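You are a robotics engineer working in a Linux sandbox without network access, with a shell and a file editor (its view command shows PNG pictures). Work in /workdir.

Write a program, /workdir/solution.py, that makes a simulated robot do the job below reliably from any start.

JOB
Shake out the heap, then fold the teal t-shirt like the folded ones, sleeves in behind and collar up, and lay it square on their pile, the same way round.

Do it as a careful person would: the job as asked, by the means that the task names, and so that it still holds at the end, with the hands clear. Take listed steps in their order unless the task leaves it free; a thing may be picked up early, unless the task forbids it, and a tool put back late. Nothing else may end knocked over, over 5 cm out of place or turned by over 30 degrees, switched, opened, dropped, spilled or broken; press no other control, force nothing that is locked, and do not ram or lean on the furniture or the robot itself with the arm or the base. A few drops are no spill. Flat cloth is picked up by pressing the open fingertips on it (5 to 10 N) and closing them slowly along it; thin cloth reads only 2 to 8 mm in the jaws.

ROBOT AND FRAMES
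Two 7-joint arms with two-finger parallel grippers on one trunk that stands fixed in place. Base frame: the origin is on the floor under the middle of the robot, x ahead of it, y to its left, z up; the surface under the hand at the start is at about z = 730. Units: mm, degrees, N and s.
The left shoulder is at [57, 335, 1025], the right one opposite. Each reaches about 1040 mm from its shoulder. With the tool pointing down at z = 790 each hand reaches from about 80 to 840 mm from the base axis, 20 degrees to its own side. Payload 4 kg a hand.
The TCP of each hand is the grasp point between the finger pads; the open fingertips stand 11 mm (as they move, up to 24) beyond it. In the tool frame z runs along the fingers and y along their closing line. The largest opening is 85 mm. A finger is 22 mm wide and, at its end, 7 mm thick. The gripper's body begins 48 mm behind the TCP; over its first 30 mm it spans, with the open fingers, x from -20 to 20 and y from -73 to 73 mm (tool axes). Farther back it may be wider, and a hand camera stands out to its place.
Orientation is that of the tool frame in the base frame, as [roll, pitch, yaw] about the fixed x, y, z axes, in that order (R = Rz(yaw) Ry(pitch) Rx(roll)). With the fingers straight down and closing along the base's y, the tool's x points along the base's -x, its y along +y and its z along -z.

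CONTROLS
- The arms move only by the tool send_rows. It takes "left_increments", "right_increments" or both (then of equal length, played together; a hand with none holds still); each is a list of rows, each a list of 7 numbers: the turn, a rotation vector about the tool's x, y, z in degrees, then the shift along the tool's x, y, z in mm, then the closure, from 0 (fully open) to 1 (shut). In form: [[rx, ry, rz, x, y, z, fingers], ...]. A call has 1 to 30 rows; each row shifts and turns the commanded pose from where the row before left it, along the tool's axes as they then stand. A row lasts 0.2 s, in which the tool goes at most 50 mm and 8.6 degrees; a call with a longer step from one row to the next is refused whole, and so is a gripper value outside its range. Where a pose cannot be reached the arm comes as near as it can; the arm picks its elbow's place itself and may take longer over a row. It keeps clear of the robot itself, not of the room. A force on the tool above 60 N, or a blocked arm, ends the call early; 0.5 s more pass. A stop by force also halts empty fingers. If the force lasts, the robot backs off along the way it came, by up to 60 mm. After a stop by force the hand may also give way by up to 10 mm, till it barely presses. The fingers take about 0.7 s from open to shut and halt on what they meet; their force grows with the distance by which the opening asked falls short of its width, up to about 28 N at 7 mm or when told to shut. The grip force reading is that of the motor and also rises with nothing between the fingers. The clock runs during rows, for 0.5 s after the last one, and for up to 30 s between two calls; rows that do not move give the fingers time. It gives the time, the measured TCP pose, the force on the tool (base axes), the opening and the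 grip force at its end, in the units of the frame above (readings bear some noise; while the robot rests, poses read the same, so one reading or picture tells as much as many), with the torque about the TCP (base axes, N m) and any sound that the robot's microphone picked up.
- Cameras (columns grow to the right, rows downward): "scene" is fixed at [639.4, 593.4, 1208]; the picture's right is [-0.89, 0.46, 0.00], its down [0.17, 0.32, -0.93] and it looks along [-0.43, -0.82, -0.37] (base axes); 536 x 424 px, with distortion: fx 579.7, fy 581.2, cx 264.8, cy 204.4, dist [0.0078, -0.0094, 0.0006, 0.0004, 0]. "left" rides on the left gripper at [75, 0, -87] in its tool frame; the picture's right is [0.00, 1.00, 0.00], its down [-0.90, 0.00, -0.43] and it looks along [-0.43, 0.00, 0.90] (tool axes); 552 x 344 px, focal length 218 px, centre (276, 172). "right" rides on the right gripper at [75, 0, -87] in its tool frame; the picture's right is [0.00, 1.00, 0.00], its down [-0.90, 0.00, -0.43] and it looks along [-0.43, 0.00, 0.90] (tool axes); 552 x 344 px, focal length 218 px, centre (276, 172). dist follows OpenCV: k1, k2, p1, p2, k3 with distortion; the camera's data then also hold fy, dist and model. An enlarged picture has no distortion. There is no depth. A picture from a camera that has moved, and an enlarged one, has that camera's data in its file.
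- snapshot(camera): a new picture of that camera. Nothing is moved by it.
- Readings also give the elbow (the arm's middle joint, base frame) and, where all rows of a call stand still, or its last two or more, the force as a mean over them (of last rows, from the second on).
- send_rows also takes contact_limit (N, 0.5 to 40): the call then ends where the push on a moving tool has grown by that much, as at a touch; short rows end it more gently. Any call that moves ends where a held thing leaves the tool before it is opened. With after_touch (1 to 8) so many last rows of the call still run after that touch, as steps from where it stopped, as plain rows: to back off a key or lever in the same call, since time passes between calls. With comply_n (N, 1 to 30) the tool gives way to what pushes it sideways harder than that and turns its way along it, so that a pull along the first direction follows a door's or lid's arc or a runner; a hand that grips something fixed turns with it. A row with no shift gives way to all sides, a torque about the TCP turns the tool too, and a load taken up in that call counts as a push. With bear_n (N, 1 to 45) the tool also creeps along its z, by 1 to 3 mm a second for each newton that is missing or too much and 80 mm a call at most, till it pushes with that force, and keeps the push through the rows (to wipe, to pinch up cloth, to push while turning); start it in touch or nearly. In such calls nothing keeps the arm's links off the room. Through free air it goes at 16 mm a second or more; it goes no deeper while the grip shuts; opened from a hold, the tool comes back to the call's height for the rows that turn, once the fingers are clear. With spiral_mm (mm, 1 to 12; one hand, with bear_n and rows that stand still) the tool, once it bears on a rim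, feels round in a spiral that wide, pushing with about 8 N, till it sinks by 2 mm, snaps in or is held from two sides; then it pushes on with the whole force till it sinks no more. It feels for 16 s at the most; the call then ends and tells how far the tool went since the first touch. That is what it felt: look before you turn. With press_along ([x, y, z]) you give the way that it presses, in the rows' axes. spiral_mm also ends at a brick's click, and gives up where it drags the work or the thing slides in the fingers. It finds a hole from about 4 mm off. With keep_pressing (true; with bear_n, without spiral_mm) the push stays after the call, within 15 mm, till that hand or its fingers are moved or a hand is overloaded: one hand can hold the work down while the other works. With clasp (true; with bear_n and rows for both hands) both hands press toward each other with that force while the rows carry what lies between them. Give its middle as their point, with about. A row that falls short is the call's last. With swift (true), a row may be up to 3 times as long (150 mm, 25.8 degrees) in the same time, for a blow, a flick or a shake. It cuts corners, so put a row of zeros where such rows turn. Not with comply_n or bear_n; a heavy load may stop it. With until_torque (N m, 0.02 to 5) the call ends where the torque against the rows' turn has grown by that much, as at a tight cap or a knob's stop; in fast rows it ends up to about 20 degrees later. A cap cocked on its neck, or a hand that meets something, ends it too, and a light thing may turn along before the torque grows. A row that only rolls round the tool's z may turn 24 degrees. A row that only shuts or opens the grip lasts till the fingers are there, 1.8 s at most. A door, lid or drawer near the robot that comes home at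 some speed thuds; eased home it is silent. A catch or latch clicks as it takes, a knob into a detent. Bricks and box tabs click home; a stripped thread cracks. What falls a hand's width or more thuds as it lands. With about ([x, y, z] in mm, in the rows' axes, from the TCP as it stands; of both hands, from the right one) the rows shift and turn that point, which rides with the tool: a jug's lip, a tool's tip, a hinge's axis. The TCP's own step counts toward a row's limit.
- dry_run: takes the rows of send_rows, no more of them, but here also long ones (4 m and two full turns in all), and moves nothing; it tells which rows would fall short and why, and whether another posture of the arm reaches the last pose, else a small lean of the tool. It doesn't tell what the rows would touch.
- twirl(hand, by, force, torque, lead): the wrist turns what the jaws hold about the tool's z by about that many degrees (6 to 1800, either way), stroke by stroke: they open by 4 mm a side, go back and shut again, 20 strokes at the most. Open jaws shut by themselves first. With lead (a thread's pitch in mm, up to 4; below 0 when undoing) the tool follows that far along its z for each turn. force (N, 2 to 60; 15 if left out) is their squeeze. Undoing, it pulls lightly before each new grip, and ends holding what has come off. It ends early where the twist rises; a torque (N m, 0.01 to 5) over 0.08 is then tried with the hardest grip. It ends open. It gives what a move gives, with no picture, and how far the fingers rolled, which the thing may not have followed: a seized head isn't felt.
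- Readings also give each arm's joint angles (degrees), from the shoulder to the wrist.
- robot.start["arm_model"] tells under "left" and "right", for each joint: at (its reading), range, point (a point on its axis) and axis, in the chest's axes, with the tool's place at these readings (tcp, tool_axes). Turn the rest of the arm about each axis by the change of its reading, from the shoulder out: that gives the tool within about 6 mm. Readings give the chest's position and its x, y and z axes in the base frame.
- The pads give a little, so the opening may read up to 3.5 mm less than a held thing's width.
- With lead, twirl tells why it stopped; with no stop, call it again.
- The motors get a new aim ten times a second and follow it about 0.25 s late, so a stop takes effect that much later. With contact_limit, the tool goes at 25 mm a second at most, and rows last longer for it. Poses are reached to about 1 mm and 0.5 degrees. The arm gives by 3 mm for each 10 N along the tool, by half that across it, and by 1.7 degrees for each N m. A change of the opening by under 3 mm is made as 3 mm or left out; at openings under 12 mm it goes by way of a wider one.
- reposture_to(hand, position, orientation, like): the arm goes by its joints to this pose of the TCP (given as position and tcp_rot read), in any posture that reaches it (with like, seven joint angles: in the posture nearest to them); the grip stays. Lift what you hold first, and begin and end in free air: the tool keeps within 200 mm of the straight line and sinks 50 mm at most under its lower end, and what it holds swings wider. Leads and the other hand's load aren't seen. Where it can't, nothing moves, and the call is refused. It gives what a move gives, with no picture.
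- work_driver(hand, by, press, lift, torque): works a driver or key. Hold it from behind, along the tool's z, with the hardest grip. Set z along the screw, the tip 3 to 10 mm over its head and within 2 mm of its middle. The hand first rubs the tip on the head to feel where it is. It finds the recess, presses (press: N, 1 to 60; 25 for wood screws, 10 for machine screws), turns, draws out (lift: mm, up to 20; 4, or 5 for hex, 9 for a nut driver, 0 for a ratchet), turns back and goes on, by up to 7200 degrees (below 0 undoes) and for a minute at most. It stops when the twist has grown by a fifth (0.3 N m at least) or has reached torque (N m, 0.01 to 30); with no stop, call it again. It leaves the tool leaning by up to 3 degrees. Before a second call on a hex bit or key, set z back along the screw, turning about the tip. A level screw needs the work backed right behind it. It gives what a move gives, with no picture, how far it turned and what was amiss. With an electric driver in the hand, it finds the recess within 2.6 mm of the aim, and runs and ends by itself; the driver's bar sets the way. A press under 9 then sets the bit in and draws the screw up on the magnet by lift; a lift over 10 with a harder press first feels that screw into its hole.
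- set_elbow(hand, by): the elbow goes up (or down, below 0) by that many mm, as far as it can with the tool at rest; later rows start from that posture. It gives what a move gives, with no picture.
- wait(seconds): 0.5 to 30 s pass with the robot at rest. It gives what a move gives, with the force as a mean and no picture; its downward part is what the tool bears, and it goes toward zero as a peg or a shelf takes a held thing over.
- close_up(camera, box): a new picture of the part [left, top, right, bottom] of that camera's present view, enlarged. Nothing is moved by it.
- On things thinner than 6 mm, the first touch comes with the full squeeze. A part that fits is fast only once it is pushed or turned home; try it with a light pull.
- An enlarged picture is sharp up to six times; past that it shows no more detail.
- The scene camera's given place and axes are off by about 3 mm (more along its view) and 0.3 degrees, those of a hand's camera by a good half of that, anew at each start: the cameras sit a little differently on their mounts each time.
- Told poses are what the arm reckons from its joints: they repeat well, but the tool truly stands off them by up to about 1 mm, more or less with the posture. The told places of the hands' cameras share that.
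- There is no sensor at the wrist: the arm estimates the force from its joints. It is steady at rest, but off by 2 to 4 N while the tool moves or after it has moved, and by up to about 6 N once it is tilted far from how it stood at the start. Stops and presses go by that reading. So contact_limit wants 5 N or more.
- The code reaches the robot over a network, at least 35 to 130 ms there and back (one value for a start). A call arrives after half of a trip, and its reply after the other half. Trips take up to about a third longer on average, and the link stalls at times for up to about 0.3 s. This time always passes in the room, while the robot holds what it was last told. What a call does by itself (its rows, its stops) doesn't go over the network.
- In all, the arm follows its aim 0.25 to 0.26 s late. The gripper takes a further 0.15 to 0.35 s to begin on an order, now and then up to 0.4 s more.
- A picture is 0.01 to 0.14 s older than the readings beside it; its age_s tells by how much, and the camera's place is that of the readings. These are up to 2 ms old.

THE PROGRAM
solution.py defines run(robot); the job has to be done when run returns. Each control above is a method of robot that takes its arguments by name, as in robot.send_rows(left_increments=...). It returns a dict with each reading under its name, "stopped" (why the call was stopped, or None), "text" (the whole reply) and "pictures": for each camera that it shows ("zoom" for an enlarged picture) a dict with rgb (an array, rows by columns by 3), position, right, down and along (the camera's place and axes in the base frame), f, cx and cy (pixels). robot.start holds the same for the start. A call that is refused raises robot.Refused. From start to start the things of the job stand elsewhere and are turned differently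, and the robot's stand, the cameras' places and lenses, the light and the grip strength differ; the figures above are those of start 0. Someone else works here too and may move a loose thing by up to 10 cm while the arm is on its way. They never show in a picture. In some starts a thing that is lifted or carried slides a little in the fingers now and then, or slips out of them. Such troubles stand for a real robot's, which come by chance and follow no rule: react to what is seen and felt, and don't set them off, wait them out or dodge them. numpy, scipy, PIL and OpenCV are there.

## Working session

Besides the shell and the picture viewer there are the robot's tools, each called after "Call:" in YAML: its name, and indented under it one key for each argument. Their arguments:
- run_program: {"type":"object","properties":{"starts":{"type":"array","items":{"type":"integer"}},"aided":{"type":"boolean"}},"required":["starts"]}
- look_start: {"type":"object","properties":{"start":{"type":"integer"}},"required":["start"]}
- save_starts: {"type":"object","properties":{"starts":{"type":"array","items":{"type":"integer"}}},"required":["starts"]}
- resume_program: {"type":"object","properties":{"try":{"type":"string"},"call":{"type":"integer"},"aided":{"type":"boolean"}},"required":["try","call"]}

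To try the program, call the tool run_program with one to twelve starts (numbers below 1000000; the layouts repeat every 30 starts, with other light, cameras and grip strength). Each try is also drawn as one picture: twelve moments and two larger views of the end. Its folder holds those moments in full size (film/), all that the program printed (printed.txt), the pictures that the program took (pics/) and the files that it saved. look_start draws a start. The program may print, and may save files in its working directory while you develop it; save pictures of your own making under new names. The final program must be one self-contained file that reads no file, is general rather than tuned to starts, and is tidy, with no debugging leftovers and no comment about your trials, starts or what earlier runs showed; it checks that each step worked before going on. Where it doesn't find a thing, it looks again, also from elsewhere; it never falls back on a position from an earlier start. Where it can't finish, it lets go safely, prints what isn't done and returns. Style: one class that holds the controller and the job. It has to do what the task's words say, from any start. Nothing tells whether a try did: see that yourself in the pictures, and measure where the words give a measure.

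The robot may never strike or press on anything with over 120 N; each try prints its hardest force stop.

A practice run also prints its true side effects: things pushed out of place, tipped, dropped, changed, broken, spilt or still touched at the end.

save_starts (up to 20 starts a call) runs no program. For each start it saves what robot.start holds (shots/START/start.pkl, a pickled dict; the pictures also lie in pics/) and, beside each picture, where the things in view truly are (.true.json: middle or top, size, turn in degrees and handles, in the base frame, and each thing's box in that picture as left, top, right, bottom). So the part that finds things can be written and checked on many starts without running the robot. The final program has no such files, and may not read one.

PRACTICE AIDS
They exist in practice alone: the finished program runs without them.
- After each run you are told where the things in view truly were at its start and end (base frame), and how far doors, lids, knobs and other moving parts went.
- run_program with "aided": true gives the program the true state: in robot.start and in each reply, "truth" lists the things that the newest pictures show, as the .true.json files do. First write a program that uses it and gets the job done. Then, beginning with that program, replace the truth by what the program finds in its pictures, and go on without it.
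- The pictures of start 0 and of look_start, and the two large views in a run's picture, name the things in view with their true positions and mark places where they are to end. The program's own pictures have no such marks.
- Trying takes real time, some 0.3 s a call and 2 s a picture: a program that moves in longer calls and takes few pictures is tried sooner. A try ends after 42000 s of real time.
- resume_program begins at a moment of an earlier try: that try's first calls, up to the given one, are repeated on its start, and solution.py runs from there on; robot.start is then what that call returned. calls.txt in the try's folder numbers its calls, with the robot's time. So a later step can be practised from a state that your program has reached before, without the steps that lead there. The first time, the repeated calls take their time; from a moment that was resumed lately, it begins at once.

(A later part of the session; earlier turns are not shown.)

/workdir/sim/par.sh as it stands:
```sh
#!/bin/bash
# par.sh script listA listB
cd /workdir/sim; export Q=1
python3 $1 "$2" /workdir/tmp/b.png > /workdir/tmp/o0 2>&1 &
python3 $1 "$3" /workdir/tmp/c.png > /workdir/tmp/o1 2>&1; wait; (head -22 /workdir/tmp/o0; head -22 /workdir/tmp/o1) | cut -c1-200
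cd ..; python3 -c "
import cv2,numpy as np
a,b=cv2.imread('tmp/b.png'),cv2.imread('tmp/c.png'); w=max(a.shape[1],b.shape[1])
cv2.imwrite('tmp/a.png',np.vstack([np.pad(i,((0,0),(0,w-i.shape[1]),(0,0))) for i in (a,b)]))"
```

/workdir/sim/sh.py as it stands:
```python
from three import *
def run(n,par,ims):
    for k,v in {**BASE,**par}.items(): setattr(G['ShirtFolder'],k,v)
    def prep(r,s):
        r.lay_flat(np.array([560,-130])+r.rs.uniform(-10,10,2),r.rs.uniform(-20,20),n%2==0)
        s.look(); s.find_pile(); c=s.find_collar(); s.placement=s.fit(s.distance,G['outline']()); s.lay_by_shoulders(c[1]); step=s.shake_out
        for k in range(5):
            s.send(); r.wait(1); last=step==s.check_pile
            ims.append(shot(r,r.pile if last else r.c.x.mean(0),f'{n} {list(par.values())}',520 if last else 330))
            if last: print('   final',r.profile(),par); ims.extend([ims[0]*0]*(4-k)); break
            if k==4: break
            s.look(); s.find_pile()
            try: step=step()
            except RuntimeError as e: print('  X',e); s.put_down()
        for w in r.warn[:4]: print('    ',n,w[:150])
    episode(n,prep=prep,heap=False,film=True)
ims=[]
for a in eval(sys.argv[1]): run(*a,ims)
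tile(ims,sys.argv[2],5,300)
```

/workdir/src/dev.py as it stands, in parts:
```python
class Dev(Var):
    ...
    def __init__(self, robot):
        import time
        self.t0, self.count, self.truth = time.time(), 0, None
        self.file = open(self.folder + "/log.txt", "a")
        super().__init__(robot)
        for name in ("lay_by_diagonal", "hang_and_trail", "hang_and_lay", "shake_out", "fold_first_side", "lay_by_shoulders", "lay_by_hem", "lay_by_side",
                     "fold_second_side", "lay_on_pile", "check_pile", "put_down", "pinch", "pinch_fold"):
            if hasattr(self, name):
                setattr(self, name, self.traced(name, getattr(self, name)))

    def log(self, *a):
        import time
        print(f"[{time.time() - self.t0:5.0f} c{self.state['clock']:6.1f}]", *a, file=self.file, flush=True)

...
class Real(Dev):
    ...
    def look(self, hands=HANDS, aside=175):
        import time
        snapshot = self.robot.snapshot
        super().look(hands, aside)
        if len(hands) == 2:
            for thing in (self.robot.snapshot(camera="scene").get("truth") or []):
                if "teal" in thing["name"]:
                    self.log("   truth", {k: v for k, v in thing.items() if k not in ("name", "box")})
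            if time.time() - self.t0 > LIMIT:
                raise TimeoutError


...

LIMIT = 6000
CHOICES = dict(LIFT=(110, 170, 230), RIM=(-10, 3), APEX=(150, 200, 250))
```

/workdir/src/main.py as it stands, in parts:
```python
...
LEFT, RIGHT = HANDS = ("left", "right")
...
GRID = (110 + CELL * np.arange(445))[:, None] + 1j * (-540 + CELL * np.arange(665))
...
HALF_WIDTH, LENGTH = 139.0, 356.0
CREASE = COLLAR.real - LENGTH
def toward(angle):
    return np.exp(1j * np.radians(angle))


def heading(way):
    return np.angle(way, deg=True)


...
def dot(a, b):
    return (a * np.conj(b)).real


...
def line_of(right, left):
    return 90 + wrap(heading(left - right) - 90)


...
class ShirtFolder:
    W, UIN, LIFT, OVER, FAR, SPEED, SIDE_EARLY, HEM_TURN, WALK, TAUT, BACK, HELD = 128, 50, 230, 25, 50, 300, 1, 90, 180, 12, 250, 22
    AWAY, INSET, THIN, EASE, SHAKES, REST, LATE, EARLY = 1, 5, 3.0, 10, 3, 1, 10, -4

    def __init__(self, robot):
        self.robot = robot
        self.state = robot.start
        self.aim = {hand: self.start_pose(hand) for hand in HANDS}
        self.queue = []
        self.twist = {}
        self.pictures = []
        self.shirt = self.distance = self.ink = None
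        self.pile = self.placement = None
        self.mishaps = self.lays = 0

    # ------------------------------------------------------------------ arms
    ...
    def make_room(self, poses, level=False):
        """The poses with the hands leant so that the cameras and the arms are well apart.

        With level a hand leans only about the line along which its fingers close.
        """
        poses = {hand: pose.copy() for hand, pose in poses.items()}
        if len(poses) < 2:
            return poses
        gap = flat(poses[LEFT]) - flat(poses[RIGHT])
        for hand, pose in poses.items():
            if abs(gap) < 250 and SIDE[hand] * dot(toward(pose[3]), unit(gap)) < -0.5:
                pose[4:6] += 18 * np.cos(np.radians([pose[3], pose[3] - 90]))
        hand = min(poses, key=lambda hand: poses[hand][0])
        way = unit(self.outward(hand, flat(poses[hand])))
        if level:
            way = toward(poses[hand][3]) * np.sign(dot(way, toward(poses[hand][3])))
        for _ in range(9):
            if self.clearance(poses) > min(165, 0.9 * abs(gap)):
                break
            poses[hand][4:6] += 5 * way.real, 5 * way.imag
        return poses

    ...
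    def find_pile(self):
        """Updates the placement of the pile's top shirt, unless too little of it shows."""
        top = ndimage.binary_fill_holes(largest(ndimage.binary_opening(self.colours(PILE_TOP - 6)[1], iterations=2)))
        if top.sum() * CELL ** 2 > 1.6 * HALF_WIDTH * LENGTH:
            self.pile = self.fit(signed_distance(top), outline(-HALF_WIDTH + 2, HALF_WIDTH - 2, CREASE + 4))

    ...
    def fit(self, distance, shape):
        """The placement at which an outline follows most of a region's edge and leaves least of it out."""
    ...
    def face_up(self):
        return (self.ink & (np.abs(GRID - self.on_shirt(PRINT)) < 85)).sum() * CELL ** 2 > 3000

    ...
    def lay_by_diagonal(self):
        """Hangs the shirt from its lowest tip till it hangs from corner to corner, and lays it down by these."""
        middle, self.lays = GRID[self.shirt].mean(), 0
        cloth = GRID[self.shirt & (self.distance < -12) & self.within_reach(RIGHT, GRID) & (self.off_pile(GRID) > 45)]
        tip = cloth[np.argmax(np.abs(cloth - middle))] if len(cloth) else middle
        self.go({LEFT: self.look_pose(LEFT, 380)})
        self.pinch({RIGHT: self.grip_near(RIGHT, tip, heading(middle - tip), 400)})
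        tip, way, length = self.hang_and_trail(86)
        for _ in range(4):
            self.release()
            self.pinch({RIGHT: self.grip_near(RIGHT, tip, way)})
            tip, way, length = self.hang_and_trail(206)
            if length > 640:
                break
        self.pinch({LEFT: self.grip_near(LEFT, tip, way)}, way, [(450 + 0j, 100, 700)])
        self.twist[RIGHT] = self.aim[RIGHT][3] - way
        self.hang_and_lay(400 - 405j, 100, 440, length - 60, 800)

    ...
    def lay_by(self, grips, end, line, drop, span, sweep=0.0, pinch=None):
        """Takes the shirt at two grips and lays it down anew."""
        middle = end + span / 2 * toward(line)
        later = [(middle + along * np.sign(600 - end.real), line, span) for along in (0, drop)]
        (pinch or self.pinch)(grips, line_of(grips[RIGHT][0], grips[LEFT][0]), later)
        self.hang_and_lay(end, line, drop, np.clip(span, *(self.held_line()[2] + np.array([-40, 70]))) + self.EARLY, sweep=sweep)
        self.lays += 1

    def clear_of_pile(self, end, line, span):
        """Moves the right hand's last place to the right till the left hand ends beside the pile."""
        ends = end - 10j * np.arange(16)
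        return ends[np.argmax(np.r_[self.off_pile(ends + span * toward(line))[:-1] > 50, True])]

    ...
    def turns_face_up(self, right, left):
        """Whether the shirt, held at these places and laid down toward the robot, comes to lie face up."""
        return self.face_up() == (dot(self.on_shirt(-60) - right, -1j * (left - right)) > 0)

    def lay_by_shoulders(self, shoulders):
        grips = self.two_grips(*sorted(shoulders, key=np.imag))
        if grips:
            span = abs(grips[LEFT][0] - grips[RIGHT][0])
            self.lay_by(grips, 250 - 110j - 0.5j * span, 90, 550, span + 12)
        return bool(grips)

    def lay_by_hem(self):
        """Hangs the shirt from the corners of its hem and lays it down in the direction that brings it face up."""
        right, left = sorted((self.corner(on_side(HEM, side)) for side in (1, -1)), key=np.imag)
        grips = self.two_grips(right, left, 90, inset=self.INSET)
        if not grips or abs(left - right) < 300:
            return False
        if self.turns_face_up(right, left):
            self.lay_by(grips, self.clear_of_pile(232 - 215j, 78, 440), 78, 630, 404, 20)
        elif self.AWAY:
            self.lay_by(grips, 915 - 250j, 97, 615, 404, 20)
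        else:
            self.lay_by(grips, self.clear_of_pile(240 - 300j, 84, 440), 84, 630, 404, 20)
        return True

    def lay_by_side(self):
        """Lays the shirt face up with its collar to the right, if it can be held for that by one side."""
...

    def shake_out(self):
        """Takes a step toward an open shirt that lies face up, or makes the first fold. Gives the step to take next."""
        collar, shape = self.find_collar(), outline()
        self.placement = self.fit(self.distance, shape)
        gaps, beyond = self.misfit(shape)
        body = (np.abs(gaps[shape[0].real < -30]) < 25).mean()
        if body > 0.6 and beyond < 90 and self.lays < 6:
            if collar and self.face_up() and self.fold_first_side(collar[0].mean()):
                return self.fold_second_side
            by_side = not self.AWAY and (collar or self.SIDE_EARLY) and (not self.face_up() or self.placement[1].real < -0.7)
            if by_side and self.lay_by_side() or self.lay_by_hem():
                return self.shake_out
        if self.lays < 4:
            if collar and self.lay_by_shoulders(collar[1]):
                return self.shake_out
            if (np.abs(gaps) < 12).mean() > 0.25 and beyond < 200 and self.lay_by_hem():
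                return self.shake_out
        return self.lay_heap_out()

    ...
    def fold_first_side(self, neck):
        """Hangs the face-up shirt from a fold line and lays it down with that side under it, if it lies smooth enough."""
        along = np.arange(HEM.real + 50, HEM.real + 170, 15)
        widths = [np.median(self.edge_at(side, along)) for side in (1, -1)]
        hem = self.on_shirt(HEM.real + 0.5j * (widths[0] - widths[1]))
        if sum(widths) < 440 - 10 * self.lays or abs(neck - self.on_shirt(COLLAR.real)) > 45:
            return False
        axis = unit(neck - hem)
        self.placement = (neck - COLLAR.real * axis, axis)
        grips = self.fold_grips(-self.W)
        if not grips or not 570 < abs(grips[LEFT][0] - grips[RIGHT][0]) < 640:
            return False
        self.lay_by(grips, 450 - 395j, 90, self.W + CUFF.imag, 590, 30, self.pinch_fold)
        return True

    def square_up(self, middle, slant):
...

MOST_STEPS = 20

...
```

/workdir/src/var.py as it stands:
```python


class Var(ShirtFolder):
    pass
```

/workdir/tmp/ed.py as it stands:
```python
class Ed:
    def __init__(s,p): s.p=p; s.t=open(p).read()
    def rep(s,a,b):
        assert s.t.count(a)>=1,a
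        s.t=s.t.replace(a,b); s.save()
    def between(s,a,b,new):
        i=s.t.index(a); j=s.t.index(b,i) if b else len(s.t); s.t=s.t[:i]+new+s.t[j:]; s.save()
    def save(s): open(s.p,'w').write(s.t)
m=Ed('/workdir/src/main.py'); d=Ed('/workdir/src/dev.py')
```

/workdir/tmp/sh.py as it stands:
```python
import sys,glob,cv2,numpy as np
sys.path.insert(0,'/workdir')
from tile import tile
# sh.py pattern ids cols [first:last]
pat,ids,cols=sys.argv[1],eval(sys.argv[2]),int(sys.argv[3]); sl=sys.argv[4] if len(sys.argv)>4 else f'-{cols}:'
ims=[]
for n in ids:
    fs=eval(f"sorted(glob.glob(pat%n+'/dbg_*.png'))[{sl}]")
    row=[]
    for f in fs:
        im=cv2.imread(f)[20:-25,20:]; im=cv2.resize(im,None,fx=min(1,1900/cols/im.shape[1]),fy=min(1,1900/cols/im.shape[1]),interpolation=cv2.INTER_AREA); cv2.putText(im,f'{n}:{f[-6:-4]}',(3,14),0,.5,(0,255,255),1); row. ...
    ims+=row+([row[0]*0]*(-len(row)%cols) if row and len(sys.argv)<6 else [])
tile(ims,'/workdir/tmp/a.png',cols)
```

```bash
cd /workdir; sed -n 312,572p src/main.py
```

```text
    def level_grip(self, hand, place, yaw):
        """The nearest yaw, and the tilt, with which both fingertips reach the table at a place."""
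        out = heading(self.outward(hand, place))
        lean = np.clip(0, *self.lean_range(hand, place, TABLE + 25))
        limit = max(55 - 1.5 * abs(lean), 0) if lean else 90
        off = np.clip(wrap(yaw - out, 180), -limit, limit)
        return yaw + off - wrap(yaw - out, 180), toward(out + off) * lean / np.cos(np.radians(off))

    def off_pile(self, places):
        """How far outside the pile's edges places lie, below zero on it."""
        places = (places - self.pile[0]) / self.pile[1] - CREASE - LENGTH / 2
        return np.maximum(np.abs(np.real(places)) - LENGTH / 2, np.abs(np.imag(places)) - HALF_WIDTH)

    def floor(self, place, margin=0.0):
        return PILE_TOP if self.off_pile(place) < margin else TABLE

    def grip_near(self, hand, place, yaw, radius=120, inset=10, track=None):
        """The place nearest to the given one where both fingertips come down on the shirt, and the yaw there.

        Their middles stay inset from the edge that they close along. With track the place is sought in that direction.
        """
        yaw = self.level_grip(hand, place, yaw)[0]
        spots = GRID[self.shirt & (np.abs(GRID - place) < radius)]
        spots = spots[self.within_reach(hand, spots) & (np.abs(self.off_pile(spots) - 12) > 32)]
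        for pad in np.add.outer([inset, -inset], [0.5j * JAW + 3j, -0.5j * JAW - 3j]).flat:
            spots = spots[sample(self.distance, spots + pad * toward(yaw)) < -3 * self.mishaps]
        if not len(spots):
            raise RuntimeError("there is no cloth to pinch")
        aside = 5 * np.abs(((spots - place) / track).imag) if track else 0
        return spots[np.argmin(np.abs(spots - place) + aside)], yaw

    def two_grips(self, right, left, turn=0.0, **options):
        """Grips near two places, closing across the line between them or turned from that, if the arms can take them."""
        line, places = line_of(right, left), {LEFT: left, RIGHT: right}
        try:
            grips = {hand: self.grip_near(hand, place, line + turn, **options) for hand, place in places.items()}
        except RuntimeError:
            return None
        return grips if abs(line - 90) < 112 and self.room_for_both({hand: grips[hand][0] for hand in HANDS}) else None

    def choose_turns(self, stops):
        """Half turns of the hands that suit wrists and cameras at all stops, each of (place, yaw) by hand."""
        hands = list(stops[0])

        def strain(turns):
            rolls, worst = [], 0.0
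            for stop in stops:
                cameras = []
                for hand, turn in zip(hands, turns):
                    place, yaw = stop[hand]
                    cameras.append(place + 75 * toward(yaw + turn))
                    rolls.append(abs(yaw + turn - heading(self.outward(hand, place))))
                    worst = max(worst, rolls[-1], -270 - cameras[-1].imag)
                if len(cameras) == 2:
                    worst = max(worst, 245 - abs(cameras[0] - cameras[1]))
            return max(worst, 130) + 0.1 * np.mean(rolls)

        return dict(zip(hands, min((180.0 * (np.array(turns) - 3) for turns in np.ndindex(*[7] * len(hands))), key=strain)))

    def pinch(self, grips, line=0.0, later=()):
        """Presses the open fingertips on the cloth and shuts them. grips: (place, yaw) by hand.

        later holds (middle, line, span) of the poses that the pair of hands will pass.
        """
        stops = [grips] + [{hand: (middle + SIDE[hand] * span / 2 * toward(turned), grips[hand][1] + turned - line) for hand in grips}
                           for middle, turned, span in later]
        turns, down = self.choose_turns(stops), {}
        for hand, (place, yaw) in grips.items():
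            down[hand] = self.pose(hand, place, self.floor(place) + 9, *self.level_grip(hand, place, yaw + turns[hand]), JAW)
        self.go(self.make_room({hand: np.r_[pose[:2], TABLE + 156, pose[3:]] for hand, pose in down.items()}))
        down = self.make_room(down, level=True)
        self.glide(down, speed=300)
        self.send()
        if any(np.linalg.norm(self.position(hand)[:2] - down[hand][:2]) > 12 for hand in grips):
            raise RuntimeError("the cloth is out of reach")
        self.twist.update({hand: down[hand][3] - line for hand in grips})
        lean = max(abs(flat(pose[4:6])) for pose in down.values())
        self.squeeze(list(grips), [JAW] * (3 + int(lean / 15)) + [0.8 * JAW, 0.6 * JAW, 0.4 * JAW, 0, 0, 0])
        weak = [hand for hand in grips if self.state[hand + "_finger_force"] < 10]
        if weak:
            self.squeeze(weak, [max(self.state[hand + "_grip_width"] for hand in weak) + 6] * 2 + [0, 0, 0])

    def squeeze(self, hands, openings):
        """Runs the fingers through these openings while they bear on the cloth."""
        self.settle()
        rest = self.aim
        for step, opening in enumerate(openings):
            rub = {hand: 0.6 * (-1) ** step * toward(rest[hand][3]) for hand in hands}
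            self.aim = {**rest, **{hand: rest[hand] + [rub[hand].real, rub[hand].imag, 0, 0, 0, 0, opening - rest[hand][6]] for hand in hands}}
            self.pause(1)
        self.send(hands, bear_n=8)
        self.settle()

    def release(self, sweep=0j, hands=None):
        """Queues opening the fingers, brushing them along by sweep and lifting them off the cloth."""
        hands = hands or list(self.twist)
        self.twist = {hand: twist for hand, twist in self.twist.items() if hand not in hands}
        self.set_fingers(hands, JAW)
        for shift, rise in ((0j, 1), (0j, 1), (sweep, 4)):
            self.glide({hand: self.pose(hand, flat(self.aim[hand]) + shift, self.aim[hand][2] + rise) for hand in hands}, speed=150, ease=False)
        self.glide({hand: self.pose(hand, z=self.aim[hand][2] + 130) for hand in hands}, speed=400, ease=False)

    def put_down(self):
        """Lowers whatever is still held to the table and lets go of it."""
        self.queue = []
        hands, self.twist = list(self.twist), {}
        self.settle()
        self.glide({hand: self.pose(hand, z=PILE_TOP + 66) for hand in hands if self.aim[hand][2] > PILE_TOP + 66}, speed=400)
        self.release(hands=hands or HANDS)

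    # ------------------------------------------------------------------ seeing

    def look_pose(self, hand, aside):
        place = 420 + 1j * SIDE[hand] * aside
        out = self.outward(hand, place)
        return self.pose(hand, place, 1318, heading(out), 25 * unit(out))

    def set_fingers(self, hands, opening):
        self.aim = {**self.aim, **{hand: np.r_[self.aim[hand][:6], opening] for hand in hands}}
        self.pause(2)

    def look(self, hands=HANDS, aside=175):
        """Raises the hands, takes their pictures and finds the shirt in them."""
        self.go({hand: self.look_pose(hand, aside) for hand in hands})
        if any(self.aim[hand][6] < 85 for hand in hands):
            self.set_fingers(hands, 85)
            self.send()
        self.pictures = [self.robot.snapshot(camera=hand)["pictures"][hand] for hand in hands]
        self.find_shirt(TABLE + 4)

    def colours(self, z):
        """Maps, at a height, of where all cameras see the shirt's teal, the pile's purple and a print."""
        fingers = [FINGERS_IN_VIEW, FINGERS_IN_VIEW * [-1, 1] + [552, 0]]
        clear = cv2.fillPoly(np.ones(self.pictures[0]["rgb"].shape[:2], np.float32), fingers, 0)
        shares = np.full((3, *GRID.shape), np.inf)
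        for picture in self.pictures:
            rays = np.dstack([GRID.real, GRID.imag, np.full(GRID.shape, z)]) - picture["position"]
            depth = np.maximum(rays @ picture["along"], 1)
            pixels = np.float32(np.dstack([picture[centre] - 0.5 + picture["f"] * (rays @ picture[axis]) / depth
                                           for centre, axis in (("cx", "right"), ("cy", "down"))]))
            seen = cv2.remap(clear, pixels, None, cv2.INTER_LINEAR) > 0.99
            rgb = cv2.GaussianBlur(cv2.remap(np.float32(picture["rgb"]), pixels, None, cv2.INTER_LINEAR), (0, 0), 1)
            brightness = rgb.sum(2)
            table = seen & (brightness > np.percentile(brightness[seen], 55))
            red, green, blue = np.moveaxis(rgb / np.median(rgb[table], 0), 2, 0)
            contrast = np.array([(green - red) / 0.085, (blue - green) / 0.14, (red - blue) / 0.25])
            shares = np.where(seen, np.minimum(shares, contrast), shares)
        return np.isfinite(shares) & (shares > 1)

    def find_shirt(self, z):
        teal, purple, ink = self.colours(z)
        teal = ndimage.binary_opening(teal)
        if teal.sum() * CELL ** 2 < 8000:
            raise RuntimeError("the shirt is not in view")
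        labels = ndimage.label(ink)[0]
        rims = [np.bincount(labels[ndimage.binary_dilation(cloth, iterations=6)], minlength=labels.max() + 1) for cloth in (teal, purple)]
        self.ink = ink & (rims[0] > rims[1])[labels]
        self.shirt = ndimage.binary_fill_holes(largest(ndimage.binary_closing(teal | self.ink, iterations=4)))
        self.distance = signed_distance(self.shirt)

    def find_pile(self):
        """Updates the placement of the pile's top shirt, unless too little of it shows."""
        top = ndimage.binary_fill_holes(largest(ndimage.binary_opening(self.colours(PILE_TOP - 6)[1], iterations=2)))
        if top.sum() * CELL ** 2 > 1.6 * HALF_WIDTH * LENGTH:
            self.pile = self.fit(signed_distance(top), outline(-HALF_WIDTH + 2, HALF_WIDTH - 2, CREASE + 4))

    @staticmethod
    def refine(distance, shape, placement):
        """Draws an outline onto the nearest edges. Gives its placement and the length that then matches."""
        (points, normals), (origin, axis) = shape, placement
        for reach in (24, 18, 14, 10, 8, 6, 6, 6):
            places = origin + axis * points
            gaps, ways = sample(distance, places), slope(distance, places)
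            weights = np.exp(-(gaps / reach) ** 2 / 2) * (dot(ways, axis * normals) > 0.85)
            rates = np.c_[ways.real, ways.imag, dot(ways, 1j * axis * points) / 300]
            step = -np.linalg.solve(rates.T @ (weights[:, None] * rates) + 0.5 * np.eye(3), rates.T @ (weights * gaps))
            origin, axis = origin + flat(step), axis * np.exp(1j * step[2] / 300)
        return (origin, axis), 6 * weights.sum()

    def fit(self, distance, shape):
        """The placement at which an outline follows most of a region's edge and leaves least of it out."""
        edge = GRID[np.abs(distance) < 1][::3]
        points, normals = shape[0][::2], shape[1][::2]
        middle, turns = edge.mean(), heading(slope(distance, edge)[:, None] / normals)
        votes = np.zeros((90, 120, 120), np.float32)
        for change in (-2, -1, 0, 1, 2):
            turn = (np.round(turns / 4).astype(int) + change) % 90
            origin = (edge[:, None] - toward(4 * turn) * points - middle) / 10 + 60.5 + 60.5j
            np.add.at(votes, (turn, *(np.clip(part, 0, 119).astype(int) for part in (origin.real, origin.imag))), 1)
        votes = ndimage.gaussian_filter(votes, (0.5, 0.9, 0.9), mode="wrap")
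        peaks = np.argwhere((votes == ndimage.maximum_filter(votes, 5, mode="wrap")) & (votes > 0))
        results = []
        for turn, row, column in peaks[np.argsort(-votes[tuple(peaks.T)])[:30]]:
            (origin, axis), matched = self.refine(distance, shape, (middle + 10 * complex(row - 60, column - 60), toward(4 * turn)))
            left_out = ((distance < -6) & ~enclosed(origin + axis * points)).sum() * CELL ** 2
            results.append((matched - left_out / 50, (origin, axis)))
        return max(results, key=lambda result: result[0])[1]

    def on_shirt(self, places):
        return self.placement[0] + self.placement[1] * places

    def cloth(self, placement):
        """The places that the shirt covers, counted as on a shirt at this placement."""
        return (GRID[self.shirt] - placement[0]) / placement[1]

    def misfit(self, shape):
        """By how much the shirt falls short of each point of an outline, and how far it sticks out of it."""
        places = self.on_shirt(shape[0])
        return sample(self.distance, places), signed_distance(enclosed(places))[self.shirt].max()

    def face_up(self):
        return (self.ink & (np.abs(GRID - self.on_shirt(PRINT)) < 85)).sum() * CELL ** 2 > 3000

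    def find_collar(self):
        """The collar's two tips and a place on each shoulder, if the collar shows on the shirt's edge."""
        pixels = max(cv2.findContours(np.uint8(self.shirt), cv2.RETR_EXTERNAL, cv2.CHAIN_APPROX_NONE)[0], key=len)[:, 0]
        rim = evenly(ndimage.gaussian_filter1d(GRID[pixels[:, 1], pixels[:, 0]], 1, mode="wrap"), 2)
        bend = heading((np.roll(rim, -11) - rim) / (rim - np.roll(rim, 11)))
        tips = np.flatnonzero((bend == ndimage.maximum_filter1d(bend, 17, mode="wrap")) & (bend > 25))
        best, least = None, 11.0
        for first in tips:
            for last in [tip for tip in np.r_[tips, tips + len(rim)] if 48 < tip - first < 95]:
                chord = rim[last % len(rim)] - rim[first]
                walk = (rim.take(range(first - 38, last + 39), mode="wrap") - rim[first]) / unit(chord)
                neck = walk[38:-38]
                curve = np.clip(4 * neck.real * (1 - neck.real / abs(chord)) / abs(chord), 0, 1) ** 0.8
                sag = curve @ neck.imag / (curve @ curve + 1e-9)
                falls = heading(np.array([-walk[0].conj(), walk[-1] - abs(chord)]))
                errors = np.r_[(abs(chord) - 143) / 16, (sag - 16) / 8, np.std(neck.imag - sag * curve) / 2.5, (falls - 28) / 17]
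                chest = rim[first] + chord / 2 + 120j * unit(chord)
                if errors @ errors < least and sample(self.distance, chest)[0] < -45:
                    best, least = (first, last), errors @ errors
        if best is None:
            return None
        shoulders = []
        for tip, step in zip(best, (-1, 1)):
            bends = np.abs(bend.take(tip + step * np.arange(25, self.WALK // 2), mode="wrap"))
            shoulders.append(tip + step * (25 + np.argmax(np.r_[bends > 35, True])))
        return rim.take(best, mode="wrap"), rim.take(shoulders, mode="wrap")

    def edge_at(self, side, along):
        """How far from its middle line the shirt ends on one side, at these places along it."""
        cloth = self.cloth(self.placement)
        return np.array([(side * cloth.imag[np.abs(cloth.real - place) < 3]).max(initial=0) for place in along])

    def straight_edge(self, side, start, end):
        """The line that one side follows, as its distance from the middle line and its slant, and how far the side strays from it."""
        along = np.arange(start, end, 12)
        edge = self.edge_at(side, along)
        slant, width = stats.siegelslopes(edge, along)
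        return width, side * slant, np.abs(edge - width - slant * along).max()

    # ------------------------------------------------------------------ shaking out

    def hang_and_trail(self, height):
        """Lifts the shirt in the right hand, shakes it and draws it out on the table, up to a height of the hand.

        Gives its loose tip, the heading in which that points and the length from the hand to it.
        """
        top, end = 680 + 130j, 330 - 390j
        self.glide({RIGHT: self.pose(RIGHT, z=TABLE + 176)},
```

```bash
cd /workdir; cat sim/go.py sim/uu.py sim/three.py; wc -l sim/robot.py sim/cloth.py
```

```text
import sys, os, shutil, time, traceback
os.environ['OMP_NUM_THREADS']=os.environ['OPENBLAS_NUM_THREADS']='1'
from robot import *
cv2.setNumThreads(1)
G={}; exec(compile(open('/workdir/src/main.py').read(),'/workdir/src/main.py','exec'),G); exec(compile(open('/workdir/src/var.py').read(),'var','exec'),G); exec(compile(open('/workdir/src/dev.py').read(),'dev','exec'),G)
def episode(n,film=False,prep=None,top=1,**kw):
    d=f'/workdir/tmp/sim/{n}'; shutil.rmtree(d,ignore_errors=True); os.makedirs(d); G['Dev'].folder=d
    r=Robot(n,out=film or None,**kw); s=G[os.environ.get('CLS','Dev')](r); t=time.time(); note=r.note; r.note=lambda m:(s.log('   ##',m),r.warn.append(m))
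    def few(f):
        def call(*a):
            keep,r.layers=r.layers,top
            try: return f(*a)
            finally: r.layers=keep
        return call
    s.lay_by_diagonal=few(s.lay_by_diagonal); s.lay_by_shoulders=few(s.lay_by_shoulders)
    try: (prep or (lambda r,s:s.work()))(r,s)
    except Exception: traceback.print_exc()
    if not os.environ.get('Q'): print(n,r.judge(),f'{time.time()-t:.0f}s',[w[:60] for w in r.warn][:6],flush=True)
    if film: r.save_film(d+'/film.png')
    return r,s
if __name__=='__main__':
    for n in eval(sys.argv[1]): episode(n,**eval(sys.argv[2] if len(sys.argv)>2 else '{}'))
from three import *
def run(n,first,last,par={},ims=None,show=(2,3),cloth={},lay=(590,-130,-90,True)):
    for k,v in {**BASE,**par}.items(): setattr(G['ShirtFolder'],k,v)
    def prep(r,s):
        r.lay_flat(np.array(lay[:2])+r.rs.uniform(-10,10,2),lay[2]+r.rs.uniform(-3,3),lay[3]); step=s.shake_out
        name=lambda k:f'/workdir/sim/heaps/u{n}_{k}.pkl'
        if first:
            x,nm=pickle.load(open(name(first-1),'rb')); r.c.set(x); step=getattr(s,nm)
        for k in range(first,last):
            s.look(); s.find_pile()
            try: step=step()
            except RuntimeError as e: print('  X',e); s.put_down()
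            s.send(); r.wait(1); nm=[a for a in('shake_out','fold_second_side','lay_on_pile','check_pile') if getattr(s,a)==step]
            if nm: pickle.dump((r.c.x,nm[0]),open(name(k),'wb'))
            if k in show: ims.append(shot(r,r.pile if nm==['check_pile'] else r.c.x.mean(0),f'{n} s{k} {list(par.values())}',520 if nm==['check_pile'] else 330))
            if nm==['lay_on_pile']: print('   strip',r.profile(r.where([0,-40])[:2],np.angle(s.placement[1],deg=True)))
            if nm==['check_pile']: print('   final',r.profile(),par); break
        for w in r.warn[:5]: print('    ',w[:150])
    return episode(n,film=True,prep=prep,heap=False,cloth=cloth)
if __name__=='__main__':
    ims=[]
    for a in eval(sys.argv[1]): run(*a[:4],ims=ims,show=eval(os.environ.get('SHOW','range(9)')),**(a[4] if len(a)>4 else {}))
    tile(ims,sys.argv[2] if len(sys.argv)>2 else '/workdir/tmp/a.png',int(os.environ.get('COLS',5)))
from go import *
sys.path.insert(0,'/workdir'); from tile import tile
def shot(r,c,txt,f=520,size=380):
    sc=r.scene; r.scene=lambda skip=None:(r.c.x,r.c.T,np.zeros((1,3)))
    im=r.view([c[0]-1,c[1],1500],[c[0],c[1],740],f,size,size); r.scene=sc
    cv2.putText(im,txt,(3,14),0,.45,(0,255,255),1); return im
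BASE={k:v for k,v in vars(G['ShirtFolder']).items() if k.isupper()}
def run(n,bend,first,last,par={},ims=None,show=(2,3),cloth={}):
    "steps first..last-1; states are cached after each step"
    for k,v in {**BASE,**par}.items(): setattr(G['ShirtFolder'],k,v)
    def prep(r,s):
        r.lay_flat(np.array([565,-45])+r.rs.uniform(-15,15,2),88+r.rs.uniform(-4,4),n%2==0); step=s.fold_first_side
        name=lambda k:f'/workdir/sim/heaps/s{n}_{bend}_{k}.pkl'
        if first:
            x,s.placement=pickle.load(open(name(first-1),'rb')); r.c.set(x); step=[0,s.fold_second_side,s.fold_in_half,s.lay_on_pile][first]
        for k in range(first,last):
            s.look(); s.find_pile()
            try: step=step()
            except RuntimeError as e: print('  X',e); s.put_down()
            s.send(); r.wait(1); pickle.dump((r.c.x,s.placement),open(name(k),'wb'))
            if k in show: ims.append(shot(r,r.c.x.mean(0) if k<3 else r.pile,f'{n} b{bend} s{k} {list(par.values())}',520 if k>1 else 370))
            if step is None: break
    return episode(n,film=True,prep=prep,heap=False,cloth=dict(bend=bend,**cloth))
if __name__=='__main__':
    ims=[]
    for a in eval(sys.argv[1]): run(*a,ims=ims,show=eval(os.environ.get('SHOW','(2,3)')))
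    tile(ims,sys.argv[2] if len(sys.argv)>2 else '/workdir/tmp/a.png',int(os.environ.get('COLS',5)))
  276 sim/robot.py
  262 sim/cloth.py
  538 total
```

```bash
cd /workdir; cat > tmp/e6.py <<'EOF'
exec(open('/workdir/tmp/ed.py').read())
m.rep("""        self.pile = self.placement = None
""","""        self.pile = self.placement = None
        self.collar_way = 0j
""")
m.rep("pose[4:6] += 18 * np.cos","pose[4:6] += 24 * np.cos")
m.rep('''    def fit(self, distance, shape):
        """The placement at which an outline follows most of a region's edge and leaves least of it out."""''','''    def fit(self, distance, shape, way=0j):
        """The placement at which an outline follows most of a region's edge and leaves least of it out.

        Its axis is sought near way, if that is given.
        """''')
m.rep('''        peaks = np.argwhere(''','''        votes[dot(toward(4 * np.arange(90)), way) < 0.7 * abs(way)] = 0
        peaks = np.argwhere(''')
m.rep("self.fit(self.distance, shape)","self.fit(self.distance, shape, self.collar_way)")
m.rep("middle, self.lays = GRID[self.shirt].mean(), 0","middle, self.lays, self.collar_way = GRID[self.shirt].mean(), 0, 0j")
m.rep("""            self.lay_by(grips, 250 - 110j - 0.5j * span, 90, 550, span + 12)
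""","""            self.lay_by(grips, 250 - 110j - 0.5j * span, 90, 550, span + 12)
            self.collar_way = -1 + 0j
""")
m.between("        if self.turns_face_up(right, left):\n","    def shake_out",'''        if self.turns_face_up(right, left):
            self.lay_by(grips, self.clear_of_pile(232 - 215j, 78, 440), 78, 630, 404, 20)
            self.collar_way = toward(-12)
        else:
            self.lay_by(grips, 915 - 250j, 97, 615, 404, 20)
            self.collar_way = toward(187)
        return True

''')
m.rep("""            by_side = not self.AWAY and (collar or self.SIDE_EARLY) and (not self.face_up() or self.placement[1].real < -0.7)
            if by_side and self.lay_by_side() or self.lay_by_hem():
""","""            if self.lay_by_hem():
""")
m.rep("""30, self.pinch_fold)
""","""30, self.pinch_fold)
        self.collar_way = -1j
""")
m.rep("""        hands, self.twist = list(self.twist), {}
""","""        hands, self.twist, self.collar_way = list(self.twist), {}, 0j
""")
m.rep("        (pinch or self.pinch)(grips, line_of(grips[RIGHT][0], grips[LEFT][0]), later)\n","        (pinch or self.pinch)(grips, line_of(grips[RIGHT][0], grips[LEFT][0]), later)\n")
m.rep("MOST_STEPS = 20","MOST_STEPS = 22")
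m.rep("SPEED, SIDE_EARLY, HEM_TURN, WALK, TAUT, BACK, HELD = 128, 50, 230, 25, 50, 300, 1, 90, 180,","SPEED, WALK, TAUT, BACK, HELD = 128, 50, 230, 25, 50, 300, 180,")
m.rep("AWAY, INSET, THIN, EASE, SHAKES, REST, LATE, EARLY = 1, 5,","INSET, THIN, EASE, SHAKES, REST, LATE, EARLY = 5,")
d.between("LIMIT = 6000",None,"LIMIT = 8500\nCHOICES = dict(W=(128, 134), UIN=(30, 50), LIFT=(150, 230, 330))\n")
d.rep('''                if "teal" in thing["name"]:
''','''                if "teal" in thing["name"] or self.count == 1:
''')
d.rep('''    def misfit(self''','''    def find_pile(self):
        old = self.pile
        super().find_pile()
        if old is None or abs(old[0] - self.pile[0]) > 3:
            self.log("   pile middle", np.round(self.pile[0] + self.pile[1] * (CREASE + LENGTH / 2)), round(heading(self.pile[1]), 1))

    def misfit(self''')
d.rep('"lay_by_hem", "lay_by_side",','"lay_by_hem",')
EOF
python3 tmp/e6.py; time sim/par.sh sh.py "[(8,dict(THIN=9)),(0,{})]" "[(3,dict(UIN=30,W=134,LIFT=150)),(15,dict(LIFT=330))]"
```

```text
   final x -191..171 R [-148, -154, -156, -163, -169, -180, -187, -141] L [139, 148, 156, 159, 162, 171, 179, 153] z [794.0, 821.0] {'UIN': 30, 'W': 134, 'LIFT': 150}
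   final x -191..161 R [-110, -122, -115, -104, -111, -121, -132, -120] L [123, 138, 158, 170, 181, 154, 160, 129] z [812.0, 840.0] {'LIFT': 330}
real	1m6.650s
user	1m43.569s
sys	0m1.547s
```

View /workdir/tmp/a.png

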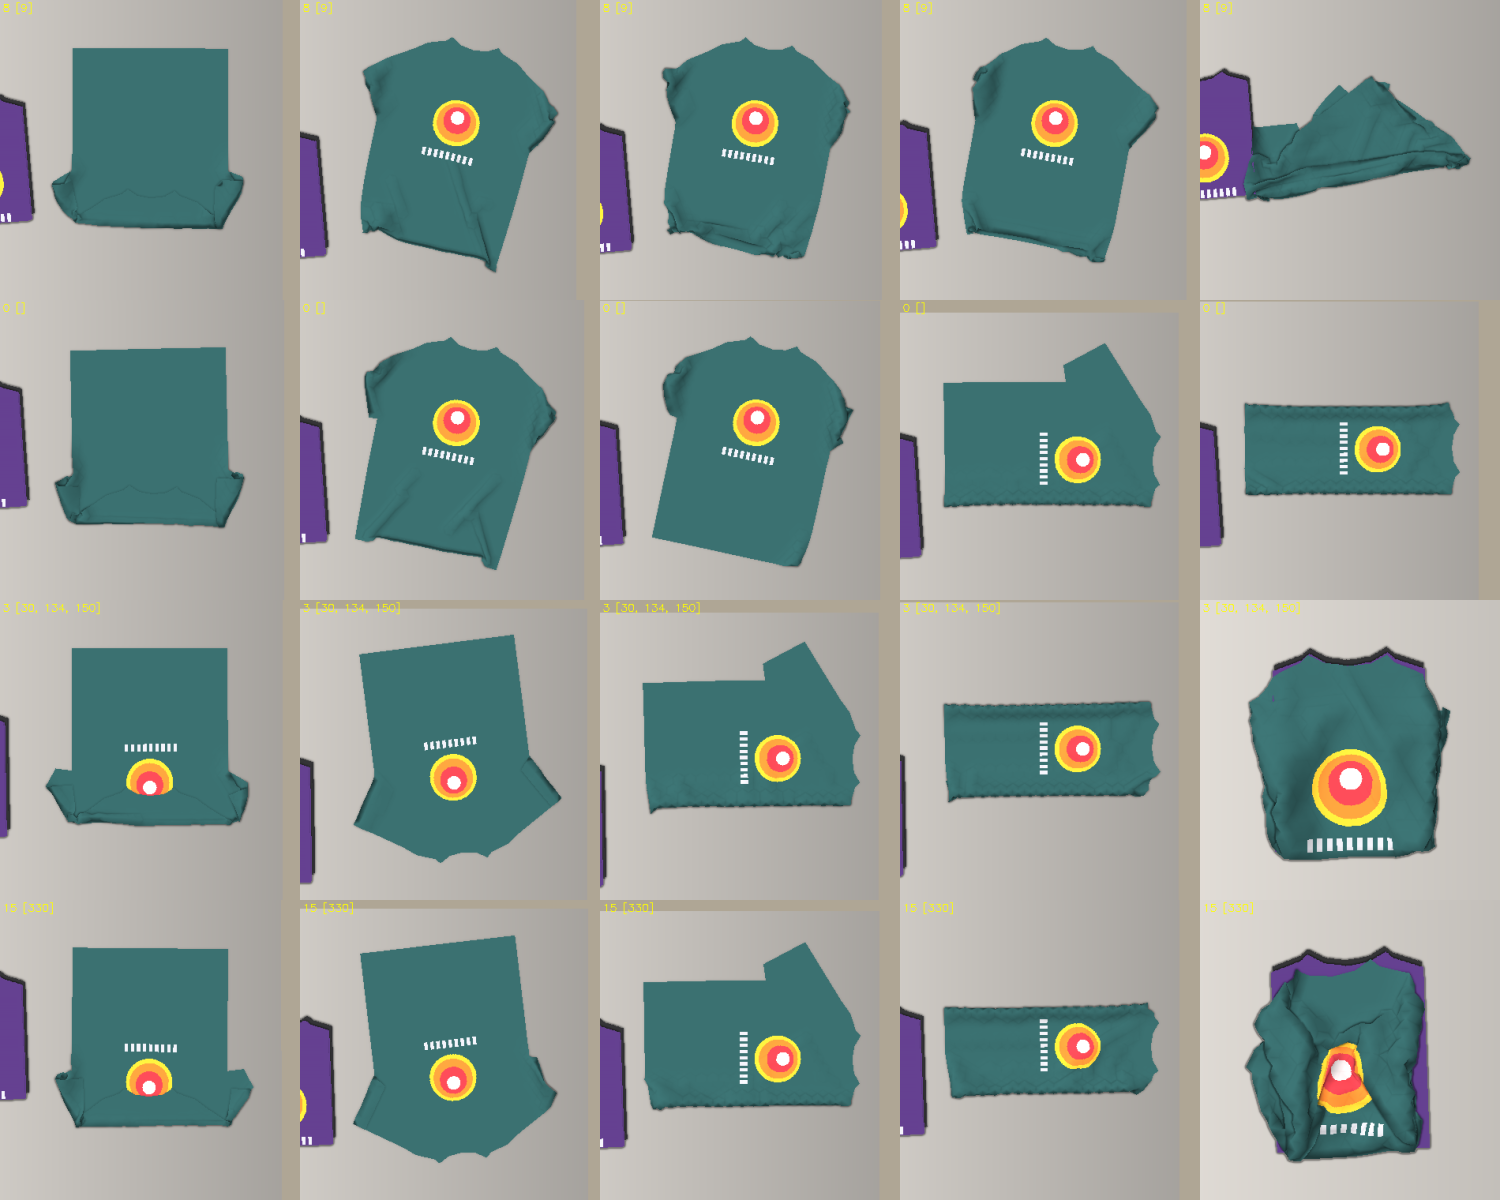

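```bash
cd /workdir; grep -v "sent\|went" tmp/sim/8/log.txt | cut -c1-170 | head -60
```

```text
[    1 c  11.9]    pile middle (422+383j) 4.9
[    1 c  11.9]    collar [[843.-108.j 801. +21.j]
 [806.-282.j 670.+142.j]]
[    1 c  11.9] >> lay_by_shoulders (array([805-282j, 670+141j  ]),)
[    1 c  11.9] >> pinch ({'left': ((654+124j), (107)), 'right': ((788-276j), (138))}, (108), [((250-104j), 90, (433)), ((800-104j), 90, (433))])
[    1 c  28.0] >> hang_and_lay ((250-320j), 90, 550, (429))
[    4 c  50.0] >> shake_out 
[    4 c  50.0]    collar None
[    4 c  50.0]    misfit (395-108j) 180 within12 0.52 within25 0.58 max 114 beyond 1 up False
[    4 c  50.0] >> lay_by_hem 
[    4 c  50.0] >> pinch ({'left': ((744+98j), (180)), 'right': ((746-314j), (180))}, (90), [((273-57j), 78, 404), ((903-57j), 78, 404)])
[    5 c  66.0] >> hang_and_lay ((232-255j), 78, 630, (400))
[    8 c  88.7] >> shake_out 
[    8 c  88.7]    collar [[851.-265.j 884.-131.j]
 [731.-397.j 832. +39.j]]
[    8 c  88.7]    misfit (595-133j) -14 within12 0.55 within25 0.71 max 64 beyond 2 up True
[    8 c  88.7] >> fold_first_side ((867-197j),)
[    8 c  88.7] >> lay_by_hem 
[    8 c  88.7] >> pinch ({'left': ((336+112j), (163)), 'right': ((240-244j), (181))}, (74), [((273-57j), 78, 404), ((903-57j), 78, 404)])
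[    8 c 104.7] >> hang_and_lay ((232-255j), 78, 630, (400))
[   12 c 127.8] >> shake_out 
[   12 c 127.8]    collar [[844.-232.j 867. -96.j]
 [732.-370.j 805. +71.j]]
[   12 c 127.8]    misfit (580-116j) -10 within12 0.51 within25 0.64 max 75 beyond 2 up True
[   12 c 127.8] >> fold_first_side ((855-163j),)
[   12 c 127.8] >> lay_by_hem 
[   12 c 127.8] >> pinch ({'left': ((314+106j), (169)), 'right': ((244-250j), (169))}, (78), [((273-57j), 78, 404), ((903-57j), 78, 404)])
[   12 c 143.8] >> hang_and_lay ((232-255j), 78, 630, (400))
[   15 c 166.9] >> shake_out 
[   15 c 166.9]    collar [[834.-221.j 860. -85.j]
 [718.-356.j 790. +76.j]]
[   16 c 166.9]    misfit (571-102j) -11 within12 0.52 within25 0.61 max 92 beyond 2 up True
[   16 c 166.9] >> lay_by_diagonal 
[   16 c 173.1] >> pinch ({'right': ((232-224j), (20))},)
[   16 c 182.9] >> hang_and_trail (86,)
[   20 c 189.6] >> pinch ({'right': ((708+6j), (56))},)
[   21 c 201.6] >> hang_and_trail (206,)
[   25 c 207.6] >> pinch ({'right': ((498+14j), (56))},)
[   27 c 219.6] >> hang_and_trail (206,)
[   31 c 225.6] >> pinch ({'right': ((590+20j), (56))},)
[   33 c 237.6] >> hang_and_trail (206,)
[   37 c 243.7] >> pinch ({'right': ((588-2j), (56))},)
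[   38 c 255.7] >> hang_and_trail (206,)
[   42 c 261.7] >> pinch ({'left': ((594+44j), (56))}, (56), [((450+0j), 100, 700)])
[   43 c 271.7] >> hang_and_lay ((400-405j), 100, 440, (577), 800)
```

```bash
cd /workdir; cat > tmp/e6.py <<'EOF'
exec(open('/workdir/tmp/ed.py').read())
m.rep("78, 630, 404, 20)","78, 630, self.HEMSPAN, 20)")
m.rep("97, 615, 404, 20)","97, 615, self.HEMSPAN, 20)")
m.rep("INSET, THIN, EASE, SHAKES, REST, LATE, EARLY = 5,","HEMSPAN, INSET, THIN, EASE, SHAKES, REST, LATE, EARLY = 404, 5,")
d.between("LIMIT = 8500",None,"LIMIT = 8500\nCHOICES = dict(W=(128, 134), UIN=(30, 50), LIFT=(150, 220), HEMSPAN=(404, 420))\n")
EOF
python3 tmp/e6.py; cd sim; (CLS=Real timeout 500 python3 go.py "[1]" > ../tmp/o0 2>&1 &) ; CLS=Real timeout 500 python3 go.py "[2]" 2>&1 | cut -c1-300; sleep 20; cut -c1-300 ../tmp/o0; cd ..; cat src/main.py src/var.py src/dev.py > solution.py; grep -c . solution.py; grep ">> lay\|>> fold\|XX\|pile" tmp/sim/1/log.txt tmp/sim/2/log.txt | cut -c1-150
```

```text
The shirt is not folded on the pile: it ran out of tries.
2 {'ok': False, 'edges': [-64.0, 29.0, -732.0, -359.0], 'neck': [-11.0, -298.0], 'up': -0.78, 'top': 0.73, 'wob': 76, 'zmax': 773, 't': 1140, 'awake': 380, 'calls': 282} 185s ['left closes without pressing', 'right upper WALL [  65. -332. 1025.] [   6. -459. 1422.]', 'right closes without pressing']
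The shirt is not folded on the pile: it ran out of tries.
1 {'ok': False, 'edges': [114.0, 337.0, -645.0, -442.0], 'neck': [223.0, -729.0], 'up': 0.91, 'top': 0.92, 'wob': 0, 'zmax': 788, 't': 990, 'awake': 294, 'calls': 242} 134s ["push {'left': 0, 'right': np.float64(34.603548417497315)}", "push {'left': 0, 'right': np.float64(31.31236730996926)}", 'righ
846
tmp/sim/1/log.txt:[    1 c  11.9]    pile middle (443+421j) 3.9
tmp/sim/1/log.txt:[    1 c  11.9] >> lay_by_diagonal 
tmp/sim/1/log.txt:[   20 c 104.7] >> lay_by_shoulders (array([445-326j , 664 +47j]),)
tmp/sim/1/log.txt:[   24 c 142.0] >> lay_by_hem 
tmp/sim/1/log.txt:[   28 c 179.7] >> lay_by_shoulders (array([693-372j, 805 +56j]),)
tmp/sim/1/log.txt:[   31 c 216.8] >> lay_by_hem 
tmp/sim/1/log.txt:[   35 c 254.4] >> fold_first_side ((875-133j),)
tmp/sim/1/log.txt:[   35 c 254.4] >> lay_by_hem 
tmp/sim/1/log.txt:[   39 c 292.5] >> fold_first_side ((860-159j),)
tmp/sim/1/log.txt:[   39 c 292.5] >> lay_by_hem 
tmp/sim/1/log.txt:[   42 c 330.6] >> lay_by_diagonal 
tmp/sim/1/log.txt:[   58 c 403.8] >> lay_by_shoulders (array([293-179j , 575+105j]),)
tmp/sim/1/log.txt:[   63 c 441.3] >> lay_by_hem 
tmp/sim/1/log.txt:[   66 c 479.2] >> lay_by_shoulders (array([740-299j, 805 +142j]),)
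tmp/sim/1/log.txt:[   70 c 516.2] >> lay_by_hem 
tmp/sim/1/log.txt:[   74 c 553.9] >> lay_by_diagonal 
tmp/sim/1/log.txt:[   88 c 627.8] >> lay_by_shoulders (array([412-288j, 623  +84j]),)
tmp/sim/1/log.txt:[   93 c 665.1] >> lay_by_hem 
tmp/sim/1/log.txt:[   97 c 702.6] >> fold_first_side ((317-157j),)
tmp/sim/1/log.txt:[   97 c 702.6] >> lay_by_hem 
tmp/sim/1/log.txt:[  100 c 740.5] >> fold_first_side ((310-144j),)
tmp/sim/1/log.txt:[  100 c 740.5] >> lay_by_hem 
tmp/sim/1/log.txt:[  103 c 778.4] >> fold_first_side ((311-152j),)
tmp/sim/1/log.txt:[  103 c 778.4] >> lay_by_hem 
tmp/sim/1/log.txt:[  107 c 816.2] >> fold_first_side ((324-166j),)
tmp/sim/1/log.txt:[  107 c 816.2] >> lay_by_hem 
tmp/sim/1/log.txt:[  110 c 854.1] >> lay_by_diagonal 
tmp/sim/1/log.txt:[  124 c 928.1] >> lay_by_hem 
tmp/sim/1/log.txt:[  130 c 966.4] >> lay_by_hem 
tmp/sim/2/log.txt:[    1 c  11.9]    pile middle (510+462j) -5.3
tmp/sim/2/log.txt:[    1 c  11.9] >> lay_by_diagonal 
tmp/sim/2/log.txt:[   34 c 141.5] >> lay_by_shoulders (array([654  +19j, 298+246j]),)
tmp/sim/2/log.txt:[   39 c 179.0] >> lay_by_hem 
tmp/sim/2/log.txt:[   43 c 216.7] >> lay_by_shoulders (array([720 -256j , 764+137j]),)
tmp/sim/2/log.txt:[   47 c 253.8] >> lay_by_hem 
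tmp/sim/2/log.txt:[   51 c 291.5] >> fold_first_side ((791-175j),)
tmp/sim/2/log.txt:[   51 c 291.5] >> lay_by_hem 
tmp/sim/2/log.txt:[   55 c 329.5] >> fold_first_side ((801-164j),)
tmp/sim/2/log.txt:[   55 c 329.5] >> lay_by_hem 
tmp/sim/2/log.txt:[   59 c 367.6] >> lay_by_diagonal 
tmp/sim/2/log.txt:[   73 c 441.6] >> lay_by_shoulders (array([398-375j, 694 -41j]),)
tmp/sim/2/log.txt:[   77 c 478.8] >> lay_by_hem 
tmp/sim/2/log.txt:[   81 c 516.5] >> fold_first_side ((852-139j),)
tmp/sim/2/log.txt:[   81 c 516.5] >> lay_by_hem 
tmp/sim/2/log.txt:[   85 c 554.6] >> fold_first_side ((850-156j),)
tmp/sim/2/log.txt:[   85 c 554.6] >> lay_by_hem 
tmp/sim/2/log.txt:[   88 c 592.7] >> fold_first_side ((862-162j),)
tmp/sim/2/log.txt:[   88 c 592.7] >> lay_by_hem 
tmp/sim/2/log.txt:[   92 c 630.8] >> fold_first_side ((854-171j),)
tmp/sim/2/log.txt:[   92 c 630.8] >> lay_by_hem 
tmp/sim/2/log.txt:[   95 c 668.8] >> lay_by_diagonal 
tmp/sim/2/log.txt:[  130 c 798.0] >> lay_by_hem 
tmp/sim/2/log.txt:[  135 c 835.9] >> lay_by_hem 
tmp/sim/2/log.txt:[  139 c 873.3] >> lay_by_hem 
tmp/sim/2/log.txt:[  144 c 911.2] >> fold_first_side ((459+25j),)
tmp/sim/2/log.txt:[  144 c 911.2] >> lay_by_hem 
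tmp/sim/2/log.txt:[  148 c 949.1] >> fold_first_side ((545+104j),)
tmp/sim/2/log.txt:[  148 c 949.1] >> lay_by_hem 
tmp/sim/2/log.txt:[  152 c 987.0] >> fold_first_side ((364-92j),)
tmp/sim/2/log.txt:[  152 c 987.0] >> lay_by_hem 
tmp/sim/2/log.txt:[  156 c1024.9] >> lay_by_diagonal 
```

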